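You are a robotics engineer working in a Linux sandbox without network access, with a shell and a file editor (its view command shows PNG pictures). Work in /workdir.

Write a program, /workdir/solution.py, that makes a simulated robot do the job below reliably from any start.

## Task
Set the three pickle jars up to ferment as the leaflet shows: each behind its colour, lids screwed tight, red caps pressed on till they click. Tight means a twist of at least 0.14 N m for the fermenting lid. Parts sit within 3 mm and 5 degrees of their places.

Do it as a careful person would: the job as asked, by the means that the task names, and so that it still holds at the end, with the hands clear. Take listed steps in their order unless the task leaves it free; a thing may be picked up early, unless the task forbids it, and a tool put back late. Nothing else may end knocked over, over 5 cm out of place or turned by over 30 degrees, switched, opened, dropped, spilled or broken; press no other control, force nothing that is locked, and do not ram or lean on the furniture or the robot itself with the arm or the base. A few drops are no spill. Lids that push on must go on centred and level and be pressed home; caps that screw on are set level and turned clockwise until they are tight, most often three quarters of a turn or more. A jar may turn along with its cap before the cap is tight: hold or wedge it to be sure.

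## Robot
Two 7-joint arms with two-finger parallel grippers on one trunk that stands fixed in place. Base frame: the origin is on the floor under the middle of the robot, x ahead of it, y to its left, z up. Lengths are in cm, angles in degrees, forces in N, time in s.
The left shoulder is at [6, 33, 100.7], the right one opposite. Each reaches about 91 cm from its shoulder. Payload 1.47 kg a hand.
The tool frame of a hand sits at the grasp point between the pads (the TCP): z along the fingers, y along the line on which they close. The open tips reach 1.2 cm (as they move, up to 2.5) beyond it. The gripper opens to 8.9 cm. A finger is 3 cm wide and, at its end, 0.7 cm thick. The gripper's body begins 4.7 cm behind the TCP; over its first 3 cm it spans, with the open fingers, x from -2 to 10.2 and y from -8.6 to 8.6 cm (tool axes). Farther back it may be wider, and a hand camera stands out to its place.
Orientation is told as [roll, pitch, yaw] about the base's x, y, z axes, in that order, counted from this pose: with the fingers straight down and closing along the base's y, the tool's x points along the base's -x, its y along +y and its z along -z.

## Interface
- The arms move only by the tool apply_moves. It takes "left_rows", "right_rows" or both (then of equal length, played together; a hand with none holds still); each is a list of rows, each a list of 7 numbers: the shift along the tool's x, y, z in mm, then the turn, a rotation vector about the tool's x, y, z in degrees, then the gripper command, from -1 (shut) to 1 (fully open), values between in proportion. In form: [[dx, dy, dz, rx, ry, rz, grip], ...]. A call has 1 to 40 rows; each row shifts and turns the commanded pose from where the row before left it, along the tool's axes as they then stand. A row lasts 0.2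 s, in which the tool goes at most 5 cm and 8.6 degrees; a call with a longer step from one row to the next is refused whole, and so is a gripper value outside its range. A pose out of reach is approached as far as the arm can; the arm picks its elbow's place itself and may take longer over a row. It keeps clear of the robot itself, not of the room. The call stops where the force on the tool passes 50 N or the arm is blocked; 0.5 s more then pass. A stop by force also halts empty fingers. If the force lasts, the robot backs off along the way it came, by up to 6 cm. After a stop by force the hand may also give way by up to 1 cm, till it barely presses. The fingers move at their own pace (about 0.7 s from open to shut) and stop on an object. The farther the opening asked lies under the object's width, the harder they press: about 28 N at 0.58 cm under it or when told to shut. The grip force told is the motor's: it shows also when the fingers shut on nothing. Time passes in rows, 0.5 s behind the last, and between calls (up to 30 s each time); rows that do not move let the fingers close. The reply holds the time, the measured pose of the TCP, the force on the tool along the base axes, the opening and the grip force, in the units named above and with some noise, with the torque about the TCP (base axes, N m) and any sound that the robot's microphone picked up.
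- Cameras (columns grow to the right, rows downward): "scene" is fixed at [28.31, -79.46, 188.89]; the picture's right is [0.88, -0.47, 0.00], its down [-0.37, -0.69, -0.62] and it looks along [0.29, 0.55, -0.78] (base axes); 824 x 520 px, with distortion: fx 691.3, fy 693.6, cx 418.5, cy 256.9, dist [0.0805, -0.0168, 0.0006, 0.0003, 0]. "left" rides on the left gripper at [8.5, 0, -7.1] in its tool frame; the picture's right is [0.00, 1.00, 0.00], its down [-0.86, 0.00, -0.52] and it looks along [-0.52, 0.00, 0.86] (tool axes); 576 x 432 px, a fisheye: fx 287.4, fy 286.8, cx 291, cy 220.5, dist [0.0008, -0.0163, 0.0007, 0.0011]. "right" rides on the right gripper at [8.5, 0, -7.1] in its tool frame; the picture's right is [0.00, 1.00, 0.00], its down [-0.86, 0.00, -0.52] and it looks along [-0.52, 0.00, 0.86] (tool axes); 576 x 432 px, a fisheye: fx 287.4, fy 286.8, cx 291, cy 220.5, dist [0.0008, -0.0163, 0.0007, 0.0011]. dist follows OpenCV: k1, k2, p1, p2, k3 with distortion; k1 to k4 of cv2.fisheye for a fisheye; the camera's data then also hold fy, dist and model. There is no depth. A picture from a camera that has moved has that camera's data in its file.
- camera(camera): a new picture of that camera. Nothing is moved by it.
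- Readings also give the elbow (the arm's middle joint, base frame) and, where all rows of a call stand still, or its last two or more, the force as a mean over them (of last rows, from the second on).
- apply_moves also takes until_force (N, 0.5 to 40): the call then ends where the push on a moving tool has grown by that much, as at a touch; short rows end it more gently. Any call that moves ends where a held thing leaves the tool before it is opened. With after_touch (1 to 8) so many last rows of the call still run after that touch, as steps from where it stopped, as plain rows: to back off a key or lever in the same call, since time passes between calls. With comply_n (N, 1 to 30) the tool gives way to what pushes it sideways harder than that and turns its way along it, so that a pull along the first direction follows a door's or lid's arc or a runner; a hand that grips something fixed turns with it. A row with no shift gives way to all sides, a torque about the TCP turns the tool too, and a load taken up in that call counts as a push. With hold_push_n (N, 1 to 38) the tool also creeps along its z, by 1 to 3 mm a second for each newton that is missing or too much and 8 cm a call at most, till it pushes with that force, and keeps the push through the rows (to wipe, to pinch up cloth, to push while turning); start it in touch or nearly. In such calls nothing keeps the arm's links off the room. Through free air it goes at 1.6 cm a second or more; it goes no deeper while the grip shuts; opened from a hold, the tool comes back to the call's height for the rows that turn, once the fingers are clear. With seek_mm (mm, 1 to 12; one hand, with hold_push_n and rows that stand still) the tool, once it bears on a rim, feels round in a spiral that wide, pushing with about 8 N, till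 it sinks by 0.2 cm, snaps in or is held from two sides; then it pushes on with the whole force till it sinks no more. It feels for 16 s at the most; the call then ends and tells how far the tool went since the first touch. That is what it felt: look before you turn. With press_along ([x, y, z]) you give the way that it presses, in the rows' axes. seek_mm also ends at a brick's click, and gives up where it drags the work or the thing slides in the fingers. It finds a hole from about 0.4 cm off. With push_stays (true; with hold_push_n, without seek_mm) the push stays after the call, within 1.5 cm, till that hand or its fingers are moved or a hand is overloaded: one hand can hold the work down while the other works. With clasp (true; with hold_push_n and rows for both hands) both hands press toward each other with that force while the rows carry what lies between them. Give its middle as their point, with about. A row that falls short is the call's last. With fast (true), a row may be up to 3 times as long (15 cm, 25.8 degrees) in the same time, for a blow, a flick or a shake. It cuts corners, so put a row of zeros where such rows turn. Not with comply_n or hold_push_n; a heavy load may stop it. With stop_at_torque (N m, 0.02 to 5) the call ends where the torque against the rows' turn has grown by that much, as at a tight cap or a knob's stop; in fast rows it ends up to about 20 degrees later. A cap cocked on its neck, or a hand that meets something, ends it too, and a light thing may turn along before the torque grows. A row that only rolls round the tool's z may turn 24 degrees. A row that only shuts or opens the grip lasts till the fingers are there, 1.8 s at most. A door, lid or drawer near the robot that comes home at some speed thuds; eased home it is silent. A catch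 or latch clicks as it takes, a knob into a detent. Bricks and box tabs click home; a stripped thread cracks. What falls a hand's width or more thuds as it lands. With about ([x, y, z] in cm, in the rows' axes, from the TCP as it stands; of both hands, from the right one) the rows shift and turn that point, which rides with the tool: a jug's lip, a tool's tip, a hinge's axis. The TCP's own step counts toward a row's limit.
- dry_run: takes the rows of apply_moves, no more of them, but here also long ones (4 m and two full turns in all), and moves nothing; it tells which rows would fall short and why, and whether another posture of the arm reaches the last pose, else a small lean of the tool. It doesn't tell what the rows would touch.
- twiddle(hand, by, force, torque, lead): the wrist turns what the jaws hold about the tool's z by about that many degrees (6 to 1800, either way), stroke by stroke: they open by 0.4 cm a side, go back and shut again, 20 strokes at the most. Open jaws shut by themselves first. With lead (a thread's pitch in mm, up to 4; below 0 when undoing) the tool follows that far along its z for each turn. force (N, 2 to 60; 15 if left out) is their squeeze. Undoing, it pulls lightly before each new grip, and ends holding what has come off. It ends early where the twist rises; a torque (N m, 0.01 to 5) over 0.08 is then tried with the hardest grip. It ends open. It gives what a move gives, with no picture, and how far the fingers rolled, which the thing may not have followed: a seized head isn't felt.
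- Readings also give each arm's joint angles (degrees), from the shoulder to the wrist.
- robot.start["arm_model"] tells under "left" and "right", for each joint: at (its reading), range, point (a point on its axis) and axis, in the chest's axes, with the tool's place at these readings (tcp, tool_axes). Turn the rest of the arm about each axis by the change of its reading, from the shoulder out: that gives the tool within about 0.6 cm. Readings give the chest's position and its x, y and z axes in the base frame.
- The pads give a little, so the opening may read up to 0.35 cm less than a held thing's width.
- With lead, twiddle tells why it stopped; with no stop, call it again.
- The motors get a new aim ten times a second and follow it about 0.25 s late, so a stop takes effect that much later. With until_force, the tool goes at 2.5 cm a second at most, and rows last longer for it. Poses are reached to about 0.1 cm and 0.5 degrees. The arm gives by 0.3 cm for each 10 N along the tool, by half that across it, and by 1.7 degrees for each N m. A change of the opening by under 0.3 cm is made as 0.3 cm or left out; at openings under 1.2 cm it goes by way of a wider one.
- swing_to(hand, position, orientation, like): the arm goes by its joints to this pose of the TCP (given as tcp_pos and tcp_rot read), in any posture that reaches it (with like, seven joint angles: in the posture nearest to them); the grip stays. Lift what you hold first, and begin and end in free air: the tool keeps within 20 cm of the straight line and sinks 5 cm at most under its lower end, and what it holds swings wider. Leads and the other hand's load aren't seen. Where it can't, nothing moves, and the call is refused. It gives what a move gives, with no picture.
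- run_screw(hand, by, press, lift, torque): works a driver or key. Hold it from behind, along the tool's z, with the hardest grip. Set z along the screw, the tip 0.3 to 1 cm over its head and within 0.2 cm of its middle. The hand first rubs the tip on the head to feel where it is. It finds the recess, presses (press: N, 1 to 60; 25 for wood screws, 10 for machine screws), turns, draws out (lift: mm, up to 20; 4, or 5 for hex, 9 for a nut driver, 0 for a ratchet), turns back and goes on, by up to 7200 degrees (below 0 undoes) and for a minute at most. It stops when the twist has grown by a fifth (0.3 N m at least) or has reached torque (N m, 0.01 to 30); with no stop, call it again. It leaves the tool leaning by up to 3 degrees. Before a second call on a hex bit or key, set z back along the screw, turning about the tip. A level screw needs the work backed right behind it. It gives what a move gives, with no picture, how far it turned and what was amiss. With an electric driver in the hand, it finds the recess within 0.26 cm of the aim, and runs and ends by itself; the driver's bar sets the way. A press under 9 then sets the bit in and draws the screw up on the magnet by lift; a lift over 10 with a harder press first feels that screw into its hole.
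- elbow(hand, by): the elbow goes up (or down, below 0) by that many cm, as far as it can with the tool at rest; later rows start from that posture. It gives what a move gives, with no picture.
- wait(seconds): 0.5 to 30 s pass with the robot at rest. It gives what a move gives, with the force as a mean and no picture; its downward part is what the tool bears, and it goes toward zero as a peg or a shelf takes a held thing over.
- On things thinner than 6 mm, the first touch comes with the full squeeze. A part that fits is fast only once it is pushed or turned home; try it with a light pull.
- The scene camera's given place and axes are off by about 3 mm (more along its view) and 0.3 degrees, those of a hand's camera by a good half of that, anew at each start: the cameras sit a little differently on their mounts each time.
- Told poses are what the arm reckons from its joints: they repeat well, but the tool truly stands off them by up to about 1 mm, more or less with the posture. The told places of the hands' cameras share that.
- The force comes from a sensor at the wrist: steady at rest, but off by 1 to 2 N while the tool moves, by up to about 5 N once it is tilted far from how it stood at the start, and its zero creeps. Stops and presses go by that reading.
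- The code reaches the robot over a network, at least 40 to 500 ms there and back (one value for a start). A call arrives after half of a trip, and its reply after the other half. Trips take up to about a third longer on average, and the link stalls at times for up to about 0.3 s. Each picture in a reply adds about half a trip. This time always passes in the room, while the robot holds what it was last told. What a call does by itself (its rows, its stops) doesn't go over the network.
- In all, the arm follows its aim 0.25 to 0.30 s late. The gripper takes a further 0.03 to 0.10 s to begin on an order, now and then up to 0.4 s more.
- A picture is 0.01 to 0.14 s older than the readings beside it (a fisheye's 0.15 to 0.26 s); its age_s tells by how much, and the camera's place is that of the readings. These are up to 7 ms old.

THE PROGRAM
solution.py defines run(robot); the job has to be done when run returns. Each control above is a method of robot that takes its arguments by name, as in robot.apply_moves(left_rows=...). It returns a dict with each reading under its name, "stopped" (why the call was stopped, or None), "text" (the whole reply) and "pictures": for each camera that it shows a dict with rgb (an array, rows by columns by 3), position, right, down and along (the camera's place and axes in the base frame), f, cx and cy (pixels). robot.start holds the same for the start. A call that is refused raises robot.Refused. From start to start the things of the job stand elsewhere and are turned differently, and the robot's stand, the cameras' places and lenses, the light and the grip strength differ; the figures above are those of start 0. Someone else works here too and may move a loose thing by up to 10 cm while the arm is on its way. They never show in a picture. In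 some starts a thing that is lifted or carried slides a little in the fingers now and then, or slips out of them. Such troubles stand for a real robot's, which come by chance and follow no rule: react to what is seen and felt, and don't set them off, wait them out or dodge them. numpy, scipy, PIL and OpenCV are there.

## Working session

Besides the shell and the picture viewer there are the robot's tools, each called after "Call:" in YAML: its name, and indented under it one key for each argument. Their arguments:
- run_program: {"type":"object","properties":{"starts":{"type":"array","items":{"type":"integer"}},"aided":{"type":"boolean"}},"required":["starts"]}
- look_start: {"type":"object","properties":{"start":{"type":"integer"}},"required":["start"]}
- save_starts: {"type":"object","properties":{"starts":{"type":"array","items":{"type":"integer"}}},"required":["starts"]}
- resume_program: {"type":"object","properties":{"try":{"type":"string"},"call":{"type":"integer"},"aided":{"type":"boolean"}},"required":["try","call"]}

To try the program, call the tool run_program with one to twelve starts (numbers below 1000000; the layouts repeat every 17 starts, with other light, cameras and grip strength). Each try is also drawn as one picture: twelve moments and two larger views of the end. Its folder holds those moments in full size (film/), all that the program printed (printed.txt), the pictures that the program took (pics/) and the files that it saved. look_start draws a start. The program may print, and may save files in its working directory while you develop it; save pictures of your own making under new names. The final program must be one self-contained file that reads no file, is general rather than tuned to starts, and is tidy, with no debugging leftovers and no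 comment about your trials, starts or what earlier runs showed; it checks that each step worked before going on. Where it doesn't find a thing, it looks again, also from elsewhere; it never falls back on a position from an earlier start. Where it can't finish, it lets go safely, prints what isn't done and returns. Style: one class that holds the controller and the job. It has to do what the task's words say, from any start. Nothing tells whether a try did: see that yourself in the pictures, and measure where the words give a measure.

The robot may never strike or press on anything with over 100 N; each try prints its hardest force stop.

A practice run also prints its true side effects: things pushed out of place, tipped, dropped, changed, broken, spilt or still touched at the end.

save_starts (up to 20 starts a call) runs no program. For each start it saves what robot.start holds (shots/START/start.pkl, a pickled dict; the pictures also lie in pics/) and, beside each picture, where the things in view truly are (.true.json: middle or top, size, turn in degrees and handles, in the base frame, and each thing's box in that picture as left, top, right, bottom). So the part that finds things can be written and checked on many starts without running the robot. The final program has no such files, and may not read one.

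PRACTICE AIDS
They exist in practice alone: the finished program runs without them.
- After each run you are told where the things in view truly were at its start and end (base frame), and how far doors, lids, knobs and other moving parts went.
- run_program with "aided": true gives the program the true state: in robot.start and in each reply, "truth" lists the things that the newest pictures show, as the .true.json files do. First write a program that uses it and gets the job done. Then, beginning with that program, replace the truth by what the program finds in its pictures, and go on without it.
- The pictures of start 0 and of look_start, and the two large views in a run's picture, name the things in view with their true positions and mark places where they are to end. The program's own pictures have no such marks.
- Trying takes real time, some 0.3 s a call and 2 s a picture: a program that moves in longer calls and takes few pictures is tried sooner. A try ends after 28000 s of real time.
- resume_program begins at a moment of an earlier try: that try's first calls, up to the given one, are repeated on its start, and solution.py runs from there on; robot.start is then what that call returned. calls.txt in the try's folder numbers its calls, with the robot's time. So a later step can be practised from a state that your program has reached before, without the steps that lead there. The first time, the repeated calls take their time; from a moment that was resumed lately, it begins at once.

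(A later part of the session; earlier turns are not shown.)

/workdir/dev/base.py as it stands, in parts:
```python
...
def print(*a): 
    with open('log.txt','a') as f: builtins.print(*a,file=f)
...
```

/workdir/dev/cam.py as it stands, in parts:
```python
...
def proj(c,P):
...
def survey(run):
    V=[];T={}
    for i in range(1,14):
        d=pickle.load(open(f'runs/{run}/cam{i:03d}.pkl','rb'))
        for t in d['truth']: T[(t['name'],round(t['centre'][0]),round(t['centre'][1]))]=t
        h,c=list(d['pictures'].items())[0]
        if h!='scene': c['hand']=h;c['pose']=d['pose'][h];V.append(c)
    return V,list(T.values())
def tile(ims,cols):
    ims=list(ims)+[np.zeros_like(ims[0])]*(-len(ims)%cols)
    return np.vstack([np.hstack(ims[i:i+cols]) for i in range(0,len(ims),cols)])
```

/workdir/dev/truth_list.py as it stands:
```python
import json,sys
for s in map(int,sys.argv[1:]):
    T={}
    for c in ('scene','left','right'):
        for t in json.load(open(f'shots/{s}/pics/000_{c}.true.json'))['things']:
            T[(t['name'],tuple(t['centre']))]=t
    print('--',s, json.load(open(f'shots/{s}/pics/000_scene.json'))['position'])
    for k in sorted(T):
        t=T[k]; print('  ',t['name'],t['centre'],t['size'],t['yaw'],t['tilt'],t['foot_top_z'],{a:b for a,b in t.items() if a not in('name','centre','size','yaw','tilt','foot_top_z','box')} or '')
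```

View /workdir/start0/pics/000_scene.png

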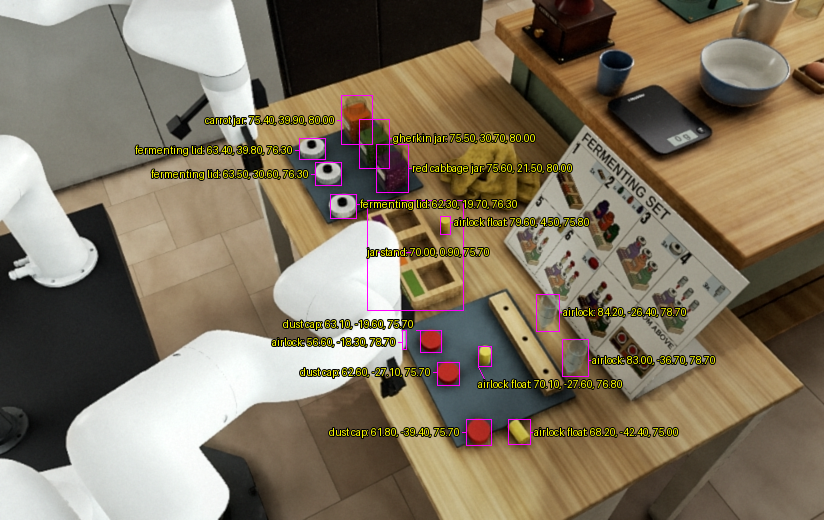

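```bash
cd /workdir && cat > dev/t1.py <<'E'
import sys; sys.path.insert(0,'dev')
from cam import *
V,T=survey('009_start1')
cv2.imwrite('dev/a.png',tile([v['rgb'][...,::-1] for v in V],3))
for t in T: print(t)
print({k:(v if k!='rgb' else 0) for k,v in V[0].items()})
E
python3 dev/t1.py; python3 dev/truth_list.py 0 1 2 3 4 5 6 7 8 9 10 11 12 13 14 15 16
```

```text
{'name': 'jar stand', 'centre': [69.3, 17.7, 75.7], 'size': [25.0, 11.0, 3.4], 'yaw': -89.0, 'tilt': 0, 'foot_top_z': [74.0, 77.4]}
{'name': 'red cabbage jar', 'centre': [72.5, 36.3, 80.0], 'size': [5.8, 5.8, 10.0], 'yaw': -91.0, 'tilt': 0, 'foot_top_z': [75.0, 85.0]}
{'name': 'airlock', 'centre': [70.6, -13.9, 76.7], 'size': [3.4, 3.4, 9.4], 'yaw': 95.0, 'tilt': 90, 'foot_top_z': [74.3, 79.1]}
{'name': 'airlock float', 'centre': [72.8, -27.2, 75.1], 'size': [2.2, 2.2, 3.6], 'yaw': 170.0, 'tilt': 90, 'foot_top_z': [73.7, 76.4]}
{'name': 'carrot jar', 'centre': [72.7, 54.7, 80.0], 'size': [5.8, 5.8, 10.0], 'yaw': -91.0, 'tilt': 0, 'foot_top_z': [75.0, 85.0]}
{'name': 'airlock', 'centre': [57.2, -8.8, 78.7], 'size': [3.4, 3.4, 9.4], 'yaw': 79.0, 'tilt': 0, 'foot_top_z': [74.0, 83.4]}
{'name': 'airlock float', 'centre': [68.0, -10.2, 76.8], 'size': [2.2, 2.2, 3.6], 'yaw': -100.0, 'tilt': 0, 'foot_top_z': [75.0, 78.6]}
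{'name': 'gherkin jar', 'centre': [72.6, 45.5, 80.0], 'size': [5.8, 5.8, 10.0], 'yaw': -91.0, 'tilt': 0, 'foot_top_z': [75.0, 85.0]}
{'name': 'airlock', 'centre': [86.5, -21.2, 75.7], 'size': [3.4, 3.4, 9.4], 'yaw': 55.0, 'tilt': 91, 'foot_top_z': [73.9, 77.5]}
{'name': 'airlock float', 'centre': [53.1, -17.3, 75.8], 'size': [2.2, 2.2, 3.6], 'yaw': -91.0, 'tilt': 0, 'foot_top_z': [74.0, 77.6]}
{'name': 'fermenting lid', 'centre': [60.7, 54.8, 76.3], 'size': [5.8, 5.8, 2.7], 'yaw': -91.0, 'tilt': 0, 'foot_top_z': [75.0, 77.7]}
{'name': 'dust cap', 'centre': [64.3, -1.5, 75.7], 'size': [4.0, 4.0, 1.5], 'yaw': -96.0, 'tilt': 0, 'foot_top_z': [75.0, 76.5]}
{'name': 'fermenting lid', 'centre': [60.6, 45.6, 76.3], 'size': [5.8, 5.8, 2.7], 'yaw': -91.0, 'tilt': 0, 'foot_top_z': [75.0, 77.7]}
{'name': 'dust cap', 'centre': [64.3, -9.1, 75.7], 'size': [4.0, 4.0, 1.5], 'yaw': -40.0, 'tilt': 0, 'foot_top_z': [75.0, 76.5]}
{'name': 'fermenting lid', 'centre': [60.5, 36.4, 76.3], 'size': [5.8, 5.8, 2.7], 'yaw': -91.0, 'tilt': 0, 'foot_top_z': [75.0, 77.7]}
{'name': 'dust cap', 'centre': [63.9, -23.7, 75.7], 'size': [4.0, 4.0, 1.5], 'yaw': 106.0, 'tilt': 0, 'foot_top_z': [75.0, 76.5]}
{'position': array([ 82.12, -39.85, 105.83]), 'right': array([ 0.0017, -1.    , -0.005 ]), 'down': array([-0.9814, -0.0025,  0.1923]), 'along': array([-0.1923,  0.0046, -0.9814]), 'f': 287.4, 'cx': 291.0, 'cy': 220.5, 'fy': 286.8, 'dist': array([ 0.0008, -0.0163,  0.0007,  0.0011]), 'model': 'fisheye', 'age_s': 0.23, 'rgb': 0, 'hand': 'right', 'pose': (array([ 76.51, -39.82,  96.47]), array([[ 9.39692621e-01,  1.79080510e-03,  3.42015455e-01],
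       [-1.14925430e-16, -9.99986292e-01,  5.23596383e-03],
       [ 3.42020143e-01, -4.92019658e-03, -9.39679740e-01]]))}
-- 0 [28.31, -79.46, 188.89]
   airlock [56.6, -18.3, 78.7] [3.4, 3.4, 9.4] -41.0 0 [74.0, 83.4] 
   airlock [83.0, -36.7, 78.7] [3.4, 3.4, 9.4] -30.0 0 [74.0, 83.4] 
   airlock [84.2, -26.4, 78.7] [3.4, 3.4, 9.4] 172.0 0 [74.0, 83.4] 
   airlock float [68.2, -42.4, 75.0] [2.2, 2.2, 3.6] -178.0 90 [73.6, 76.5] 
   airlock float [70.1, -27.6, 76.8] [2.2, 2.2, 3.6] -94.0 0 [75.0, 78.6] 
   airlock float [79.6, 4.5, 75.8] [2.2, 2.2, 3.6] -83.0 0 [74.0, 77.6] 
   carrot jar [75.4, 39.9, 80.0] [5.8, 5.8, 10.0] -89.0 0 [75.0, 85.0] 
   dust cap [61.8, -39.4, 75.7] [4.0, 4.0, 1.5] -78.0 0 [75.0, 76.5] 
   dust cap [62.6, -27.1, 75.7] [4.0, 4.0, 1.5] -94.0 0 [75.0, 76.5] 
   dust cap [63.1, -19.6, 75.7] [4.0, 4.0, 1.5] -94.0 0 [75.0, 76.5] 
   fermenting lid [62.3, 19.7, 76.3] [5.8, 5.8, 2.7] -163.0 0 [75.0, 77.7] 
   fermenting lid [63.4, 39.8, 76.3] [5.8, 5.8, 2.7] -89.0 0 [75.0, 77.7] 
   fermenting lid [63.5, 30.6, 76.3] [5.8, 5.8, 2.7] -89.0 0 [75.0, 77.7] 
   gherkin jar [75.5, 30.7, 80.0] [5.8, 5.8, 10.0] -89.0 0 [75.0, 85.0] 
   jar stand [70.0, 0.9, 75.7] [25.0, 11.0, 3.4] -93.0 0 [74.0, 77.4] 
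   red cabbage jar [75.6, 21.5, 80.0] [5.8, 5.8, 10.0] -89.0 0 [75.0, 85.0] 
-- 1 [34.26, -40.34, 169.16]
   airlock [57.2, -8.8, 78.7] [3.4, 3.4, 9.4] 79.0 0 [74.0, 83.4] 
   airlock [70.6, -13.9, 76.7] [3.4, 3.4, 9.4] 95.0 90 [74.3, 79.1] 
   airlock [86.5, -21.2, 75.7] [3.4, 3.4, 9.4] 55.0 91 [73.9, 77.5] 
   airlock float [53.1, -17.3, 75.8] [2.2, 2.2, 3.6] -91.0 0 [74.0, 77.6] 
   airlock float [68.0, -10.2, 76.8] [2.2, 2.2, 3.6] -100.0 0 [75.0, 78.6] 
   airlock float [72.8, -27.2, 75.1] [2.2, 2.2, 3.6] 170.0 90 [73.7, 76.4] 
   carrot jar [72.7, 54.7, 80.0] [5.8, 5.8, 10.0] -91.0 0 [75.0, 85.0] 
   dust cap [63.9, -23.7, 75.7] [4.0, 4.0, 1.5] 106.0 0 [75.0, 76.5] 
   dust cap [64.3, -9.1, 75.7] [4.0, 4.0, 1.5] -40.0 0 [75.0, 76.5] 
   dust cap [64.3, -1.5, 75.7] [4.0, 4.0, 1.5] -96.0 0 [75.0, 76.5] 
   fermenting lid [60.5, 36.4, 76.3] [5.8, 5.8, 2.7] -91.0 0 [75.0, 77.7] 
   fermenting lid [60.6, 45.6, 76.3] [5.8, 5.8, 2.7] -91.0 0 [75.0, 77.7] 
   fermenting lid [60.7, 54.8, 76.3] [5.8, 5.8, 2.7] -91.0 0 [75.0, 77.7] 
   gherkin jar [72.6, 45.5, 80.0] [5.8, 5.8, 10.0] -91.0 0 [75.0, 85.0] 
   jar stand [69.3, 17.7, 75.7] [25.0, 11.0, 3.4] -89.0 0 [74.0, 77.4] 
   red cabbage jar [72.5, 36.3, 80.0] [5.8, 5.8, 10.0] -91.0 0 [75.0, 85.0] 
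-- 2 [49.3, -68.42, 142.53]
   airlock [54.4, -27.4, 78.7] [3.4, 3.4, 9.4] -132.0 0 [74.0, 83.4] 
   airlock [71.8, -26.7, 76.7] [3.4, 3.4, 9.4] 63.0 92 [74.8, 78.6] 
   airlock [85.8, 4.5, 78.7] [3.4, 3.4, 9.4] 34.0 0 [74.0, 83.4] 
   airlock float [55.6, 7.4, 75.8] [2.2, 2.2, 3.6] -15.0 0 [74.0, 77.6] 
   airlock float [62.7, -27.2, 76.8] [2.2, 2.2, 3.6] -167.0 0 [75.0, 78.6] 
   airlock float [66.6, -15.5, 76.8] [2.2, 2.2, 3.6] -84.0 0 [75.0, 78.6] 
   carrot jar [75.5, 54.8, 80.0] [5.8, 5.8, 10.0] -87.0 0 [75.0, 85.0] 
   dust cap [58.2, -5.3, 75.7] [4.0, 4.0, 1.5] 13.0 0 [75.0, 76.5] 
   dust cap [58.7, -11.9, 75.7] [4.0, 4.0, 1.5] -71.0 0 [75.0, 76.5] 
   dust cap [60.1, -19.2, 75.7] [4.0, 4.0, 1.5] 112.0 0 [75.0, 76.5] 
   fermenting lid [63.5, 54.3, 76.3] [5.8, 5.8, 2.7] -87.0 0 [75.0, 77.7] 
   fermenting lid [64.0, 45.1, 76.3] [5.8, 5.8, 2.7] -87.0 0 [75.0, 77.7] 
   fermenting lid [64.4, 35.9, 76.3] [5.8, 5.8, 2.7] -87.0 0 [75.0, 77.7] 
   gherkin jar [77.1, 46.4, 80.0] [5.8, 5.8, 10.0] -20.0 0 [75.0, 85.0] 
   jar stand [69.9, 16.2, 75.7] [25.0, 11.0, 3.4] -72.0 0 [74.0, 77.4] 
   red cabbage jar [76.4, 36.5, 80.0] [5.8, 5.8, 10.0] -87.0 0 [75.0, 85.0] 
-- 3 [26.19, 103.46, 172.76]
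   airlock [58.0, -5.9, 78.7] [3.4, 3.4, 9.4] -123.0 0 [74.0, 83.4] 
   airlock [69.1, -27.5, 76.7] [3.4, 3.4, 9.4] 73.0 91 [74.9, 78.5] 
   airlock [81.7, -5.0, 78.7] [3.4, 3.4, 9.4] 117.0 0 [74.0, 83.4] 
   airlock float [51.1, -2.2, 75.8] [2.2, 2.2, 3.6] 172.0 0 [74.0, 77.6] 
   airlock float [68.5, -22.0, 76.8] [2.2, 2.2, 3.6] -90.0 0 [75.0, 78.6] 
   airlock float [76.0, -34.5, 76.8] [2.2, 2.2, 3.6] 81.0 0 [75.0, 78.6] 
   carrot jar [72.0, 45.1, 80.0] [5.8, 5.8, 10.0] -84.0 0 [75.0, 85.0] 
   dust cap [61.0, -14.5, 75.7] [4.0, 4.0, 1.5] -90.0 0 [75.0, 76.5] 
   dust cap [61.3, -23.3, 75.7] [4.0, 4.0, 1.5] -104.0 0 [75.0, 76.5] 
   dust cap [62.3, -38.7, 74.7] [4.0, 4.0, 1.5] -29.0 0 [74.0, 75.5] 
   fermenting lid [60.1, 43.9, 76.3] [5.8, 5.8, 2.7] -84.0 0 [75.0, 77.7] 
   fermenting lid [61.0, 34.8, 76.3] [5.8, 5.8, 2.7] -84.0 0 [75.0, 77.7] 
   fermenting lid [62.0, 25.6, 76.3] [5.8, 5.8, 2.7] -84.0 0 [75.0, 77.7] 
   gherkin jar [73.0, 36.0, 80.0] [5.8, 5.8, 10.0] -84.0 0 [75.0, 85.0] 
   jar stand [68.3, 5.8, 75.7] [25.0, 11.0, 3.4] -93.0 0 [74.0, 77.4] 
   red cabbage jar [75.1, 26.1, 80.0] [5.8, 5.8, 10.0] 164.0 0 [75.0, 85.0] 
-- 4 [58.53, -64.42, 174.05]
   airlock [55.1, -33.1, 78.7] [3.4, 3.4, 9.4] 60.0 0 [74.0, 83.4] 
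   airlock [79.5, -1.5, 78.7] [3.4, 3.4, 9.4] 12.0 0 [74.0, 83.4] 
   airlock [85.9, -29.6, 78.7] [3.4, 3.4, 9.4] -164.0 0 [74.0, 83.4] 
   airlock float [52.8, -39.6, 75.8] [2.2, 2.2, 3.6] 137.0 0 [74.0, 77.6] 
   airlock float [62.4, -36.7, 76.8] [2.2, 2.2, 3.6] -95.0 0 [75.0, 78.6] 
   airlock float [68.7, -30.8, 76.8] [2.2, 2.2, 3.6] -88.0 0 [75.0, 78.6] 
   carrot jar [73.4, 34.7, 80.0] [5.8, 5.8, 10.0] 99.0 0 [75.0, 85.0] 
   dust cap [60.3, -42.5, 75.7] [4.0, 4.0, 1.5] -118.0 0 [75.0, 76.5] 
   dust cap [60.9, -23.6, 75.7] [4.0, 4.0, 1.5] -88.0 0 [75.0, 76.5] 
   dust cap [62.3, -30.7, 75.7] [4.0, 4.0, 1.5] -13.0 0 [75.0, 76.5] 
   fermenting lid [61.6, 27.1, 76.3] [5.8, 5.8, 2.7] 101.0 0 [75.0, 77.7] 
   fermenting lid [62.1, 34.5, 76.3] [5.8, 5.8, 2.7] -81.0 0 [75.0, 77.7] 
   fermenting lid [65.0, 16.3, 76.3] [5.8, 5.8, 2.7] -81.0 0 [75.0, 77.7] 
   gherkin jar [75.4, 27.3, 80.0] [5.8, 5.8, 10.0] -81.0 0 [75.0, 85.0] 
   jar stand [68.5, -3.0, 75.7] [25.0, 11.0, 3.4] -90.0 0 [74.0, 77.4] 
   red cabbage jar [76.9, 18.2, 80.0] [5.8, 5.8, 10.0] -81.0 0 [75.0, 85.0] 
-- 5 [48.7, -66.39, 161.1]
   airlock [55.3, 2.7, 78.7] [3.4, 3.4, 9.4] -76.0 0 [74.0, 83.4] 
   airlock [61.9, -40.7, 78.7] [3.4, 3.4, 9.4] 56.0 0 [74.0, 83.4] 
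   airlock [79.3, -39.7, 78.7] [3.4, 3.4, 9.4] -1.0 0 [74.0, 83.4] 
   airlock float [53.3, -12.9, 75.8] [2.2, 2.2, 3.6] -96.0 0 [74.0, 77.6] 
   airlock float [55.3, -3.3, 75.8] [2.2, 2.2, 3.6] -90.0 0 [74.0, 77.6] 
   airlock float [70.6, -25.1, 76.8] [2.2, 2.2, 3.6] -87.0 0 [75.0, 78.6] 
   carrot jar [71.6, 47.0, 80.0] [5.8, 5.8, 10.0] 136.0 0 [75.0, 85.0] 
   dust cap [62.7, -18.0, 75.7] [4.0, 4.0, 1.5] -87.0 0 [75.0, 76.5] 
   dust cap [63.1, -25.5, 75.7] [4.0, 4.0, 1.5] -87.0 0 [75.0, 76.5] 
   dust cap [63.5, -33.0, 75.7] [4.0, 4.0, 1.5] -87.0 0 [75.0, 76.5] 
   fermenting lid [61.1, 36.5, 76.3] [5.8, 5.8, 2.7] -92.0 0 [75.0, 77.7] 
   fermenting lid [61.4, 45.7, 76.3] [5.8, 5.8, 2.7] -92.0 0 [75.0, 77.7] 
   fermenting lid [61.9, 25.7, 76.3] [5.8, 5.8, 2.7] 167.0 0 [75.0, 77.7] 
   gherkin jar [73.4, 35.0, 80.0] [5.8, 5.8, 10.0] 105.0 0 [75.0, 85.0] 
   jar stand [71.9, 6.7, 75.7] [25.0, 11.0, 3.4] -88.0 0 [74.0, 77.4] 
   red cabbage jar [72.8, 26.8, 80.0] [5.8, 5.8, 10.0] -92.0 0 [75.0, 85.0] 
-- 6 [38.69, -58.43, 156.8]
   airlock [51.9, -9.3, 78.7] [3.4, 3.4, 9.4] 76.0 0 [74.0, 83.4] 
   airlock [55.2, 2.1, 78.7] [3.4, 3.4, 9.4] -67.0 0 [74.0, 83.4] 
   airlock [85.9, -7.8, 75.7] [3.4, 3.4, 9.4] -62.0 91 [73.5, 77.9] 
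   airlock float [60.6, -29.4, 75.8] [2.2, 2.2, 3.6] 75.0 0 [74.0, 77.6] 
   airlock float [68.5, -12.0, 76.8] [2.2, 2.2, 3.6] -90.0 0 [75.0, 78.6] 
   airlock float [84.0, -25.2, 75.8] [2.2, 2.2, 3.6] -157.0 0 [74.0, 77.6] 
   carrot jar [74.7, 54.2, 80.0] [5.8, 5.8, 10.0] -88.0 0 [75.0, 85.0] 
   dust cap [61.0, -12.0, 75.7] [4.0, 4.0, 1.5] -90.0 0 [75.0, 76.5] 
   dust cap [61.0, -4.5, 75.7] [4.0, 4.0, 1.5] -90.0 0 [75.0, 76.5] 
   dust cap [62.1, -18.2, 75.7] [4.0, 4.0, 1.5] -36.0 0 [75.0, 76.5] 
   fermenting lid [62.7, 53.9, 76.3] [5.8, 5.8, 2.7] -88.0 0 [75.0, 77.7] 
   fermenting lid [62.9, 44.7, 76.3] [5.8, 5.8, 2.7] -88.0 0 [75.0, 77.7] 
   fermenting lid [63.2, 35.5, 76.3] [5.8, 5.8, 2.7] -88.0 0 [75.0, 77.7] 
   gherkin jar [74.9, 45.1, 80.0] [5.8, 5.8, 10.0] -88.0 0 [75.0, 85.0] 
   jar stand [68.0, 16.2, 75.7] [25.0, 11.0, 3.4] -92.0 0 [74.0, 77.4] 
   red cabbage jar [75.2, 35.9, 80.0] [5.8, 5.8, 10.0] -88.0 0 [75.0, 85.0] 
-- 7 [27.33, -67.11, 196.75]
   airlock [55.1, 6.9, 78.7] [3.4, 3.4, 9.4] -65.0 0 [74.0, 83.4] 
   airlock [69.6, -4.8, 76.7] [3.4, 3.4, 9.4] 79.0 91 [74.9, 78.5] 
   airlock [71.3, -11.4, 76.7] [3.4, 3.4, 9.4] -39.0 91 [74.9, 78.5] 
   airlock float [54.6, -21.7, 75.8] [2.2, 2.2, 3.6] -79.0 0 [74.0, 77.6] 
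   airlock float [67.6, -32.2, 75.8] [2.2, 2.2, 3.6] 83.0 0 [74.0, 77.6] 
   airlock float [68.5, -17.0, 76.8] [2.2, 2.2, 3.6] -90.0 0 [75.0, 78.6] 
   carrot jar [73.8, 50.8, 80.0] [5.8, 5.8, 10.0] -90.0 0 [75.0, 85.0] 
   dust cap [61.0, -17.0, 75.7] [4.0, 4.0, 1.5] -90.0 0 [75.0, 76.5] 
   dust cap [61.0, -9.5, 75.7] [4.0, 4.0, 1.5] -90.0 0 [75.0, 76.5] 
   dust cap [62.7, -23.9, 75.7] [4.0, 4.0, 1.5] -90.0 0 [75.0, 76.5] 
   fermenting lid [60.8, 52.6, 76.3] [5.8, 5.8, 2.7] -65.0 0 [75.0, 77.7] 
   fermenting lid [61.7, 32.4, 76.3] [5.8, 5.8, 2.7] -90.0 0 [75.0, 77.7] 
   fermenting lid [63.7, 43.3, 76.3] [5.8, 5.8, 2.7] -116.0 0 [75.0, 77.7] 
   gherkin jar [73.8, 41.6, 80.0] [5.8, 5.8, 10.0] -90.0 0 [75.0, 85.0] 
   jar stand [66.9, 12.7, 75.7] [25.0, 11.0, 3.4] -92.0 0 [74.0, 77.4] 
   red cabbage jar [71.9, 33.8, 80.0] [5.8, 5.8, 10.0] 176.0 0 [75.0, 85.0] 
-- 8 [45.05, -68.87, 155.35]
   airlock [55.1, 8.0, 78.7] [3.4, 3.4, 9.4] 145.0 0 [74.0, 83.4] 
   airlock [55.3, -9.2, 78.7] [3.4, 3.4, 9.4] 67.0 0 [74.0, 83.4] 
   airlock [87.6, -24.1, 75.7] [3.4, 3.4, 9.4] 118.0 91 [73.2, 78.2] 
   airlock float [54.4, -4.0, 75.8] [2.2, 2.2, 3.6] 134.0 0 [74.0, 77.6] 
   airlock float [68.5, -17.0, 76.8] [2.2, 2.2, 3.6] -90.0 0 [75.0, 78.6] 
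   airlock float [84.6, -8.1, 75.8] [2.2, 2.2, 3.6] -54.0 0 [74.0, 77.6] 
   carrot jar [73.9, 50.7, 80.0] [5.8, 5.8, 10.0] -94.0 0 [75.0, 85.0] 
   dust cap [61.0, -17.0, 75.7] [4.0, 4.0, 1.5] -90.0 0 [75.0, 76.5] 
   dust cap [61.0, -9.5, 75.7] [4.0, 4.0, 1.5] -90.0 0 [75.0, 76.5] 
   dust cap [61.9, -33.1, 74.7] [4.0, 4.0, 1.5] 149.0 0 [74.0, 75.5] 
   fermenting lid [60.7, 33.1, 76.3] [5.8, 5.8, 2.7] -94.0 0 [75.0, 77.7] 
   fermenting lid [61.3, 42.3, 76.3] [5.8, 5.8, 2.7] -94.0 0 [75.0, 77.7] 
   fermenting lid [61.9, 51.5, 76.3] [5.8, 5.8, 2.7] -94.0 0 [75.0, 77.7] 
   gherkin jar [75.0, 42.6, 80.0] [5.8, 5.8, 10.0] 113.0 0 [75.0, 85.0] 
   jar stand [69.3, 11.5, 75.7] [25.0, 11.0, 3.4] -85.0 0 [74.0, 77.4] 
   red cabbage jar [73.7, 30.4, 80.0] [5.8, 5.8, 10.0] -149.0 0 [75.0, 85.0] 
-- 9 [46.88, -53.34, 168.8]
   airlock [66.5, -37.5, 78.7] [3.4, 3.4, 9.4] 30.0 0 [74.0, 83.4] 
   airlock [81.3, -10.2, 78.7] [3.4, 3.4, 9.4] 76.0 0 [74.0, 83.4] 
   airlock [83.4, -34.2, 78.7] [3.4, 3.4, 9.4] 16.0 0 [74.0, 83.4] 
   airlock float [52.4, 5.4, 75.8] [2.2, 2.2, 3.6] -147.0 0 [74.0, 77.6] 
   airlock float [68.0, -23.3, 76.8] [2.2, 2.2, 3.6] -92.0 0 [75.0, 78.6] 
   airlock float [81.9, -27.9, 75.0] [2.2, 2.2, 3.6] -90.0 89 [73.6, 76.5] 
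   carrot jar [73.7, 45.8, 80.0] [5.8, 5.8, 10.0] -85.0 0 [75.0, 85.0] 
   dust cap [59.2, -35.7, 75.7] [4.0, 4.0, 1.5] 112.0 0 [75.0, 76.5] 
   dust cap [60.7, -15.6, 75.7] [4.0, 4.0, 1.5] -92.0 0 [75.0, 76.5] 
   dust cap [61.6, -21.8, 75.7] [4.0, 4.0, 1.5] 85.0 0 [75.0, 76.5] 
   fermenting lid [61.7, 44.8, 76.3] [5.8, 5.8, 2.7] -85.0 0 [75.0, 77.7] 
   fermenting lid [62.5, 35.6, 76.3] [5.8, 5.8, 2.7] -85.0 0 [75.0, 77.7] 
   fermenting lid [63.3, 26.5, 76.3] [5.8, 5.8, 2.7] -85.0 0 [75.0, 77.7] 
   gherkin jar [74.5, 36.6, 80.0] [5.8, 5.8, 10.0] -85.0 0 [75.0, 85.0] 
   jar stand [66.8, 7.6, 75.7] [25.0, 11.0, 3.4] -90.0 0 [74.0, 77.4] 
   red cabbage jar [76.2, 26.5, 80.0] [5.8, 5.8, 10.0] 42.0 0 [75.0, 85.0] 
-- 10 [54.48, -81.71, 148.18]
   airlock [80.4, -8.7, 78.7] [3.4, 3.4, 9.4] 54.0 0 [74.0, 83.4] 
   airlock [81.3, -25.8, 78.7] [3.4, 3.4, 9.4] 75.0 0 [74.0, 83.4] 
   airlock [82.5, -2.6, 78.7] [3.4, 3.4, 9.4] 92.0 0 [74.0, 83.4] 
   airlock float [51.1, 4.7, 75.8] [2.2, 2.2, 3.6] 39.0 0 [74.0, 77.6] 
   airlock float [59.0, -13.3, 76.8] [2.2, 2.2, 3.6] 20.0 0 [75.0, 78.6] 
   airlock float [67.1, -26.5, 76.8] [2.2, 2.2, 3.6] -93.0 0 [75.0, 78.6] 
   carrot jar [75.2, 40.5, 80.0] [5.8, 5.8, 10.0] -87.0 0 [75.0, 85.0] 
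   dust cap [59.6, -26.1, 75.7] [4.0, 4.0, 1.5] -93.0 0 [75.0, 76.5] 
   dust cap [59.9, -18.6, 75.7] [4.0, 4.0, 1.5] -93.0 0 [75.0, 76.5] 
   dust cap [60.4, -44.0, 74.7] [4.0, 4.0, 1.5] 33.0 0 [74.0, 75.5] 
   fermenting lid [61.1, 41.0, 76.3] [5.8, 5.8, 2.7] 34.0 0 [75.0, 77.7] 
   fermenting lid [62.4, 21.2, 76.3] [5.8, 5.8, 2.7] 46.0 0 [75.0, 77.7] 
   fermenting lid [63.7, 30.7, 76.3] [5.8, 5.8, 2.7] -87.0 0 [75.0, 77.7] 
   gherkin jar [75.7, 31.3, 80.0] [5.8, 5.8, 10.0] -87.0 0 [75.0, 85.0] 
   jar stand [68.5, 2.0, 75.7] [25.0, 11.0, 3.4] -90.0 0 [74.0, 77.4] 
   red cabbage jar [75.0, 22.0, 80.0] [5.8, 5.8, 10.0] 130.0 0 [75.0, 85.0] 
-- 11 [41.98, 81.21, 149.58]
   airlock [79.8, -0.3, 78.7] [3.4, 3.4, 9.4] -63.0 0 [74.0, 83.4] 
   airlock [82.2, -8.3, 78.7] [3.4, 3.4, 9.4] -87.0 0 [74.0, 83.4] 
   airlock [84.6, -22.5, 75.7] [3.4, 3.4, 9.4] -47.0 91 [73.5, 78.0] 
   airlock float [52.1, 12.8, 75.8] [2.2, 2.2, 3.6] 168.0 0 [74.0, 77.6] 
   airlock float [53.2, -17.1, 75.8] [2.2, 2.2, 3.6] 123.0 0 [74.0, 77.6] 
   airlock float [70.7, -22.2, 76.8] [2.2, 2.2, 3.6] -89.0 0 [75.0, 78.6] 
   carrot jar [72.9, 46.3, 80.0] [5.8, 5.8, 10.0] -85.0 0 [75.0, 85.0] 
   dust cap [63.2, -22.3, 75.7] [4.0, 4.0, 1.5] -89.0 0 [75.0, 76.5] 
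   dust cap [63.5, -36.8, 75.3] [4.0, 4.0, 1.5] -176.0 18 [73.9, 76.7] 
   dust cap [65.0, -11.6, 75.7] [4.0, 4.0, 1.5] -155.0 0 [75.0, 76.5] 
   fermenting lid [58.3, 46.5, 76.3] [5.8, 5.8, 2.7] 65.0 0 [75.0, 77.7] 
   fermenting lid [61.8, 36.0, 76.3] [5.8, 5.8, 2.7] -85.0 0 [75.0, 77.7] 
   fermenting lid [62.6, 26.9, 76.3] [5.8, 5.8, 2.7] -85.0 0 [75.0, 77.7] 
   gherkin jar [73.7, 37.1, 80.0] [5.8, 5.8, 10.0] -85.0 0 [75.0, 85.0] 
   jar stand [66.7, 6.1, 75.7] [25.0, 11.0, 3.4] -96.0 0 [74.0, 77.4] 
   red cabbage jar [72.7, 27.4, 80.0] [5.8, 5.8, 10.0] -176.0 0 [75.0, 85.0] 
-- 12 [28.35, -71.19, 151.85]
   airlock [54.3, -22.8, 78.7] [3.4, 3.4, 9.4] 81.0 0 [74.0, 83.4] 
   airlock [58.0, -38.1, 78.7] [3.4, 3.4, 9.4] -30.0 0 [74.0, 83.4] 
   airlock [79.1, 0.0, 78.7] [3.4, 3.4, 9.4] 170.0 0 [74.0, 83.4] 
   airlock float [52.4, -2.2, 75.8] [2.2, 2.2, 3.6] 148.0 0 [74.0, 77.6] 
   airlock float [68.5, -22.0, 76.8] [2.2, 2.2, 3.6] -90.0 0 [75.0, 78.6] 
   airlock float [73.3, -33.4, 76.8] [2.2, 2.2, 3.6] 56.0 0 [75.0, 78.6] 
   carrot jar [71.1, 47.2, 80.0] [5.8, 5.8, 10.0] -78.0 0 [75.0, 85.0] 
   dust cap [61.0, -29.5, 75.7] [4.0, 4.0, 1.5] -90.0 0 [75.0, 76.5] 
   dust cap [61.0, -22.0, 75.7] [4.0, 4.0, 1.5] -90.0 0 [75.0, 76.5] 
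   dust cap [61.0, -14.5, 75.7] [4.0, 4.0, 1.5] -90.0 0 [75.0, 76.5] 
   fermenting lid [59.4, 44.7, 76.3] [5.8, 5.8, 2.7] -78.0 0 [75.0, 77.7] 
   fermenting lid [62.3, 36.4, 76.3] [5.8, 5.8, 2.7] 65.0 0 [75.0, 77.7] 
   fermenting lid [63.2, 26.7, 76.3] [5.8, 5.8, 2.7] -78.0 0 [75.0, 77.7] 
   gherkin jar [73.0, 38.2, 80.0] [5.8, 5.8, 10.0] -78.0 0 [75.0, 85.0] 
   jar stand [68.7, 6.0, 75.7] [25.0, 11.0, 3.4] -93.0 0 [74.0, 77.4] 
   red cabbage jar [75.0, 29.2, 80.0] [5.8, 5.8, 10.0] -78.0 0 [75.0, 85.0] 
-- 13 [36.52, -54.67, 157.99]
   airlock [51.6, -18.5, 78.7] [3.4, 3.4, 9.4] 15.0 0 [74.0, 83.4] 
   airlock [54.5, -5.3, 78.7] [3.4, 3.4, 9.4] 11.0 0 [74.0, 83.4] 
   airlock [55.4, -28.3, 78.7] [3.4, 3.4, 9.4] 4.0 0 [74.0, 83.4] 
   airlock float [66.1, -11.5, 76.8] [2.2, 2.2, 3.6] 86.0 0 [75.0, 78.6] 
   airlock float [69.3, -24.5, 76.8] [2.2, 2.2, 3.6] -93.0 0 [75.0, 78.6] 
   airlock float [73.8, -14.1, 76.8] [2.2, 2.2, 3.6] -174.0 0 [75.0, 78.6] 
   carrot jar [74.8, 45.4, 80.0] [5.8, 5.8, 10.0] -90.0 0 [75.0, 85.0] 
   dust cap [60.0, -36.2, 75.7] [4.0, 4.0, 1.5] 73.0 0 [75.0, 76.5] 
   dust cap [61.8, -24.2, 75.7] [4.0, 4.0, 1.5] -93.0 0 [75.0, 76.5] 
   dust cap [62.1, -16.7, 75.7] [4.0, 4.0, 1.5] -93.0 0 [75.0, 76.5] 
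   fermenting lid [62.8, 27.0, 76.3] [5.8, 5.8, 2.7] -90.0 0 [75.0, 77.7] 
   fermenting lid [62.8, 36.2, 76.3] [5.8, 5.8, 2.7] -90.0 0 [75.0, 77.7] 
   fermenting lid [62.8, 45.4, 76.3] [5.8, 5.8, 2.7] -90.0 0 [75.0, 77.7] 
   gherkin jar [74.8, 36.2, 80.0] [5.8, 5.8, 10.0] -90.0 0 [75.0, 85.0] 
   jar stand [71.9, 7.7, 75.7] [25.0, 11.0, 3.4] -103.0 0 [74.0, 77.4] 
   red cabbage jar [74.8, 27.0, 80.0] [5.8, 5.8, 10.0] -90.0 0 [75.0, 85.0] 
-- 14 [44.05, -62.94, 171.36]
   airlock [64.5, -18.3, 76.7] [3.4, 3.4, 9.4] -2.0 90 [74.3, 79.1] 
   airlock [82.9, -19.0, 78.7] [3.4, 3.4, 9.4] 71.0 0 [74.0, 83.4] 
   airlock [84.2, -35.5, 78.7] [3.4, 3.4, 9.4] -61.0 0 [74.0, 83.4] 
   airlock float [52.5, -7.1, 75.8] [2.2, 2.2, 3.6] 70.0 0 [74.0, 77.6] 
   airlock float [68.5, -27.0, 76.8] [2.2, 2.2, 3.6] -90.0 0 [75.0, 78.6] 
   airlock float [70.1, -44.1, 75.8] [2.2, 2.2, 3.6] 11.0 0 [74.0, 77.6] 
   carrot jar [74.7, 39.1, 80.0] [5.8, 5.8, 10.0] -95.0 0 [75.0, 85.0] 
   dust cap [61.0, -27.0, 75.7] [4.0, 4.0, 1.5] -90.0 0 [75.0, 76.5] 
   dust cap [61.6, -33.4, 75.7] [4.0, 4.0, 1.5] -142.0 0 [75.0, 76.5] 
   dust cap [61.6, -20.6, 75.7] [4.0, 4.0, 1.5] 29.0 0 [75.0, 76.5] 
   fermenting lid [60.0, 20.8, 76.3] [5.8, 5.8, 2.7] 103.0 0 [75.0, 77.7] 
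   fermenting lid [62.7, 40.1, 76.3] [5.8, 5.8, 2.7] -95.0 0 [75.0, 77.7] 
   fermenting lid [63.1, 30.9, 76.3] [5.8, 5.8, 2.7] -168.0 0 [75.0, 77.7] 
   gherkin jar [73.9, 29.9, 80.0] [5.8, 5.8, 10.0] -95.0 0 [75.0, 85.0] 
   jar stand [69.0, 1.2, 75.7] [25.0, 11.0, 3.4] -99.0 0 [74.0, 77.4] 
   red cabbage jar [71.6, 22.2, 80.0] [5.8, 5.8, 10.0] 103.0 0 [75.0, 85.0] 
-- 15 [41.09, -53.46, 165.77]
   airlock [57.1, -7.9, 78.7] [3.4, 3.4, 9.4] -115.0 0 [74.0, 83.4] 
   airlock [72.1, -14.4, 76.7] [3.4, 3.4, 9.4] -162.0 91 [74.9, 78.5] 
   airlock [79.6, -9.0, 78.7] [3.4, 3.4, 9.4] 177.0 0 [74.0, 83.4] 
   airlock float [54.0, -31.2, 75.8] [2.2, 2.2, 3.6] 43.0 0 [74.0, 77.6] 
   airlock float [69.3, -22.9, 76.8] [2.2, 2.2, 3.6] -90.0 0 [75.0, 78.6] 
   airlock float [84.7, -6.3, 75.8] [2.2, 2.2, 3.6] 25.0 0 [74.0, 77.6] 
   carrot jar [78.9, 43.7, 80.0] [5.8, 5.8, 10.0] -69.0 0 [75.0, 85.0] 
   dust cap [63.4, -23.1, 75.7] [4.0, 4.0, 1.5] -97.0 0 [75.0, 76.5] 
   dust cap [63.4, -13.9, 75.7] [4.0, 4.0, 1.5] -85.0 0 [75.0, 76.5] 
   dust cap [64.2, -36.7, 75.5] [4.0, 4.0, 1.5] -40.0 24 [73.7, 77.3] 
   fermenting lid [61.9, 28.8, 76.3] [5.8, 5.8, 2.7] -102.0 0 [75.0, 77.7] 
   fermenting lid [63.8, 37.8, 76.3] [5.8, 5.8, 2.7] -102.0 0 [75.0, 77.7] 
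   fermenting lid [65.6, 46.9, 76.3] [5.8, 5.8, 2.7] -102.0 0 [75.0, 77.7] 
   gherkin jar [75.5, 35.4, 80.0] [5.8, 5.8, 10.0] -102.0 0 [75.0, 85.0] 
   jar stand [67.8, 6.2, 75.7] [25.0, 11.0, 3.4] -90.0 0 [74.0, 77.4] 
   red cabbage jar [71.9, 26.5, 80.0] [5.8, 5.8, 10.0] 108.0 0 [75.0, 85.0] 
-- 16 [49.41, 79.47, 140.3]
   airlock [51.8, -13.3, 78.7] [3.4, 3.4, 9.4] -95.0 0 [74.0, 83.4] 
   airlock [68.8, -14.8, 76.7] [3.4, 3.4, 9.4] -44.0 91 [74.9, 78.5] 
   airlock [75.6, -43.1, 75.6] [3.4, 3.4, 9.4] -102.0 90 [73.6, 77.7] 
   airlock float [68.5, -27.0, 76.8] [2.2, 2.2, 3.6] -90.0 0 [75.0, 78.6] 
   airlock float [78.1, -10.0, 75.8] [2.2, 2.2, 3.6] 153.0 0 [74.0, 77.6] 
   airlock float [83.3, -33.0, 75.8] [2.2, 2.2, 3.6] -23.0 0 [74.0, 77.6] 
   carrot jar [74.8, 41.3, 80.0] [5.8, 5.8, 10.0] -86.0 0 [75.0, 85.0] 
   dust cap [61.5, -39.0, 75.7] [4.0, 4.0, 1.5] 36.0 0 [75.0, 76.5] 
   dust cap [61.7, -16.9, 75.7] [4.0, 4.0, 1.5] 103.0 0 [75.0, 76.5] 
   dust cap [62.9, -23.3, 75.7] [4.0, 4.0, 1.5] -114.0 0 [75.0, 76.5] 
   fermenting lid [62.9, 40.4, 76.3] [5.8, 5.8, 2.7] -86.0 0 [75.0, 77.7] 
   fermenting lid [64.3, 22.1, 76.3] [5.8, 5.8, 2.7] -86.0 0 [75.0, 77.7] 
   fermenting lid [64.4, 30.7, 76.3] [5.8, 5.8, 2.7] -37.0 0 [75.0, 77.7] 
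   gherkin jar [75.2, 33.1, 80.0] [5.8, 5.8, 10.0] -80.0 0 [75.0, 85.0] 
   jar stand [67.7, 2.9, 75.7] [25.0, 11.0, 3.4] -86.0 0 [74.0, 77.4] 
   red cabbage jar [76.3, 23.0, 80.0] [5.8, 5.8, 10.0] -86.0 0 [75.0, 85.0] 
```

View /workdir/dev/a.png

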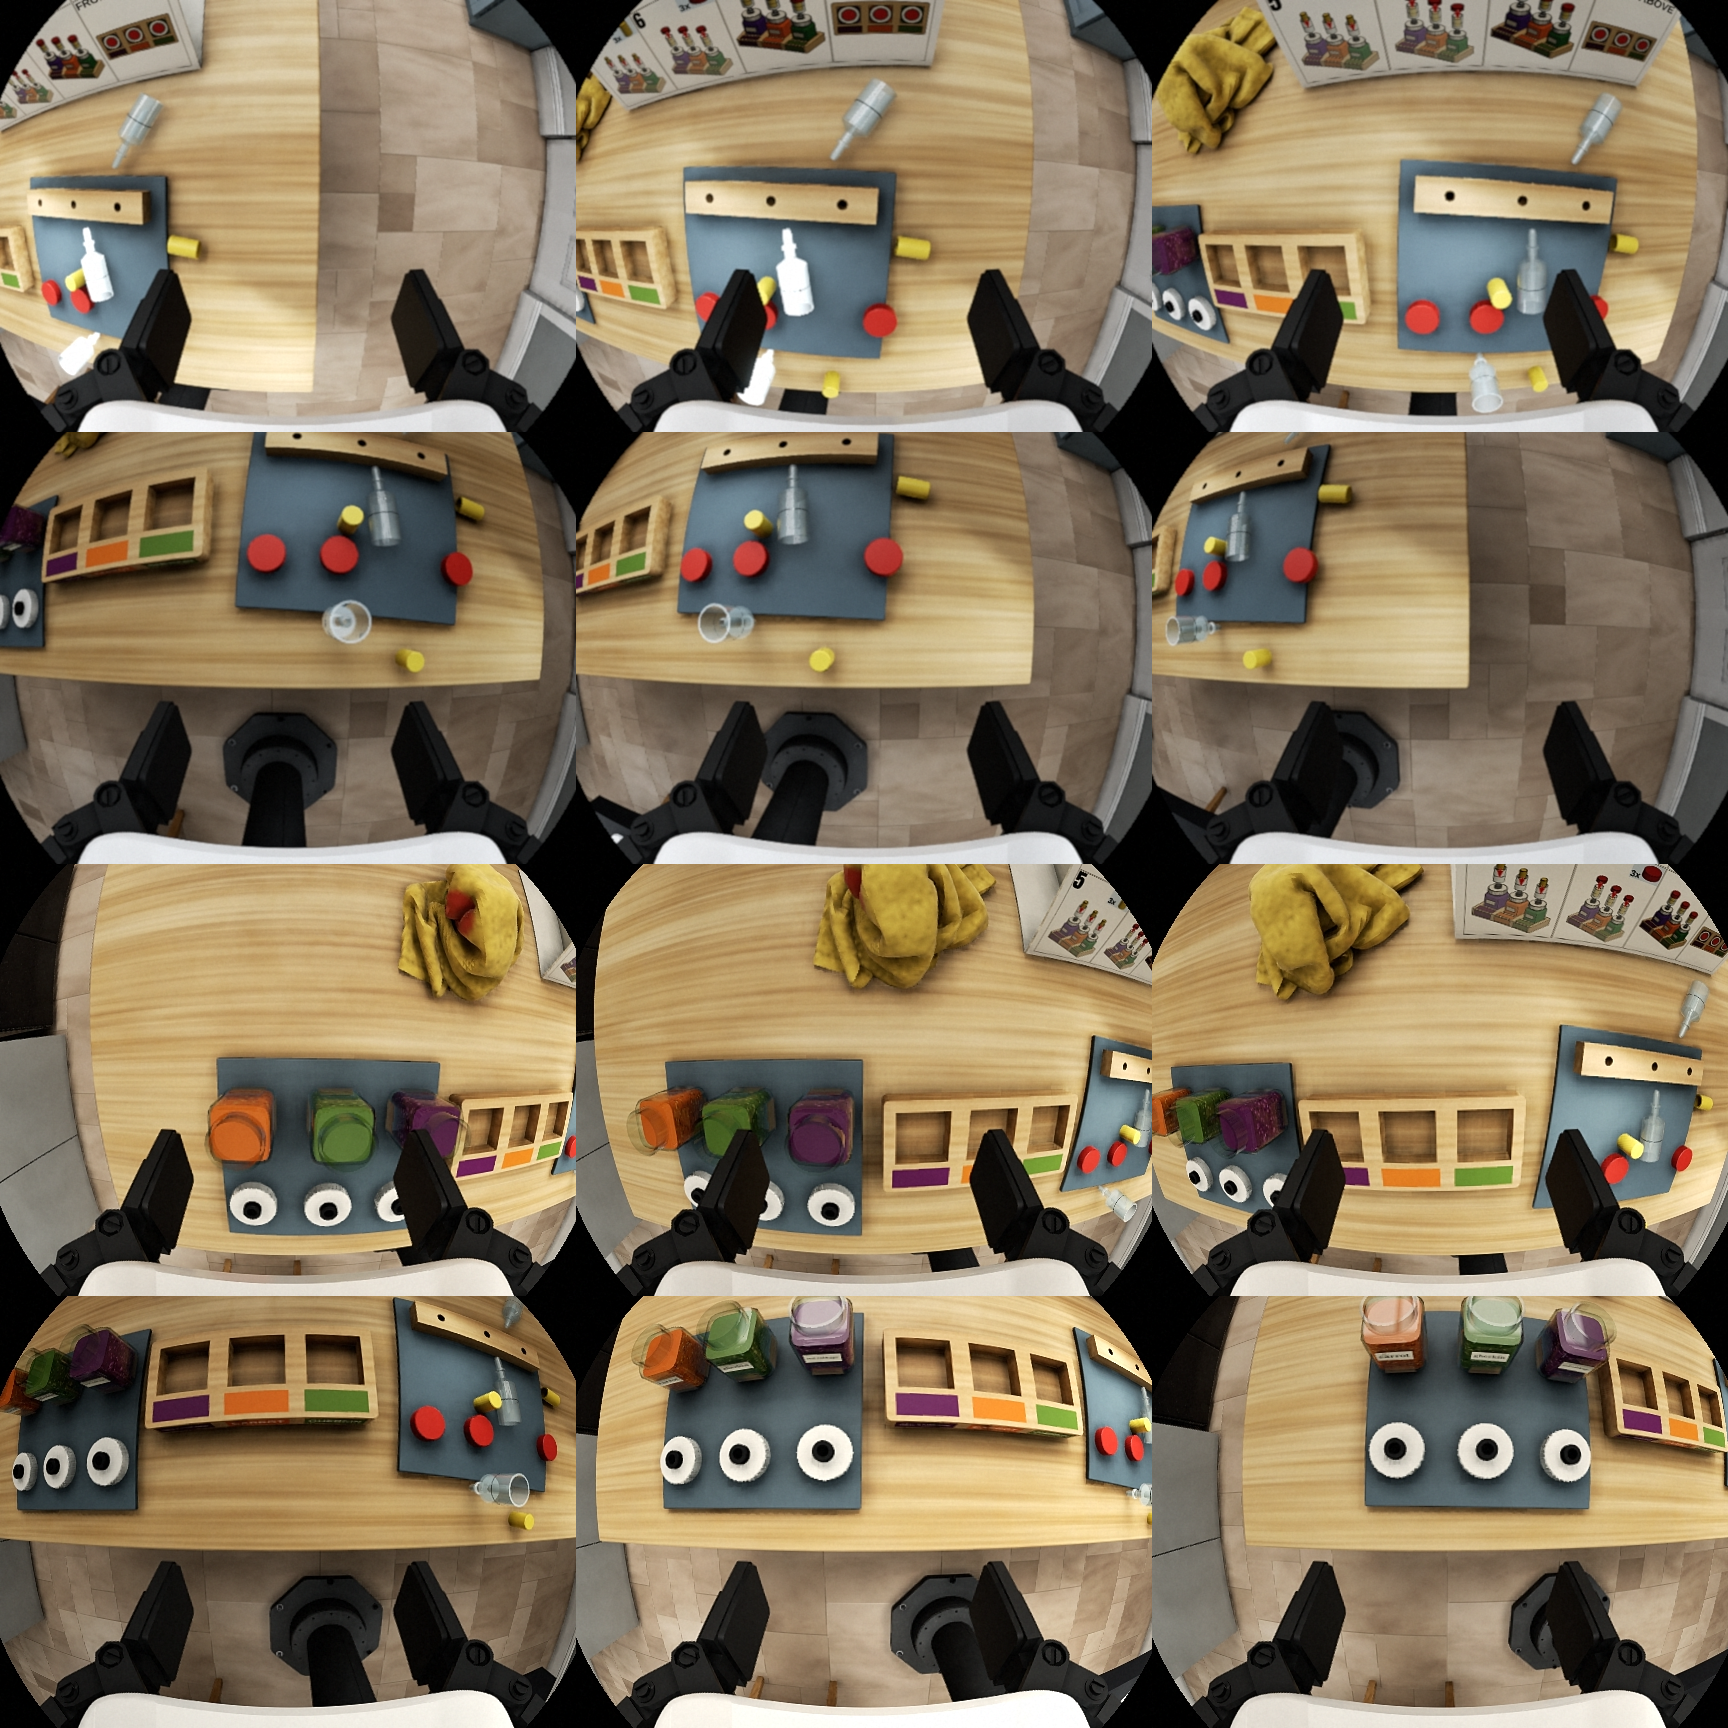

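```bash
cd /workdir && cat > dev/t1.py <<'E'
import sys; sys.path.insert(0,'dev')
from cam import *
ims=[]
for s in (1,4):
    V,T=survey(f'009_start{s}')
    V=V[:6]
    m=np.mean([np.sqrt(v['rgb'].astype(float)/255) for v in V],0)
    c=dict(V[0]); p,R=c['pose']
    im=cv2.resize((np.clip(m*1.5,0,1)*255).astype(np.uint8)[250:410,90:500,::-1],None,fx=4,fy=4,interpolation=cv2.INTER_CUBIC)
    h=4.44;t=1.2
    for sg in (1,-1):
        for a,b in [((1.5,h,t),(-1.5,h,t)),((1.5,h+.65,t),(1.5,h,t)),((1.5,h+.65,t),(1.5,h+.65,t-3.8)),((-1.5,h,t),(-1.5,h,t-3.8)),((1.5,h,t),(1.5,h,t-3.8)),((1.5,h,t-3.8),(-1.5,h,t-3.8))]:
            P=np.linspace(a,b,12)*[1,sg,1]
            for q in proj(c,p+P@R.T): cv2.circle(im,(int((q[0]-90+.5)*4),int((q[1]-250+.5)*4)),1,(0,0,255),-1)
    ims.append(im)
cv2.imwrite('dev/a.png',np.vstack(ims))
E
python3 dev/t1.py
```

```text
(no output)
```

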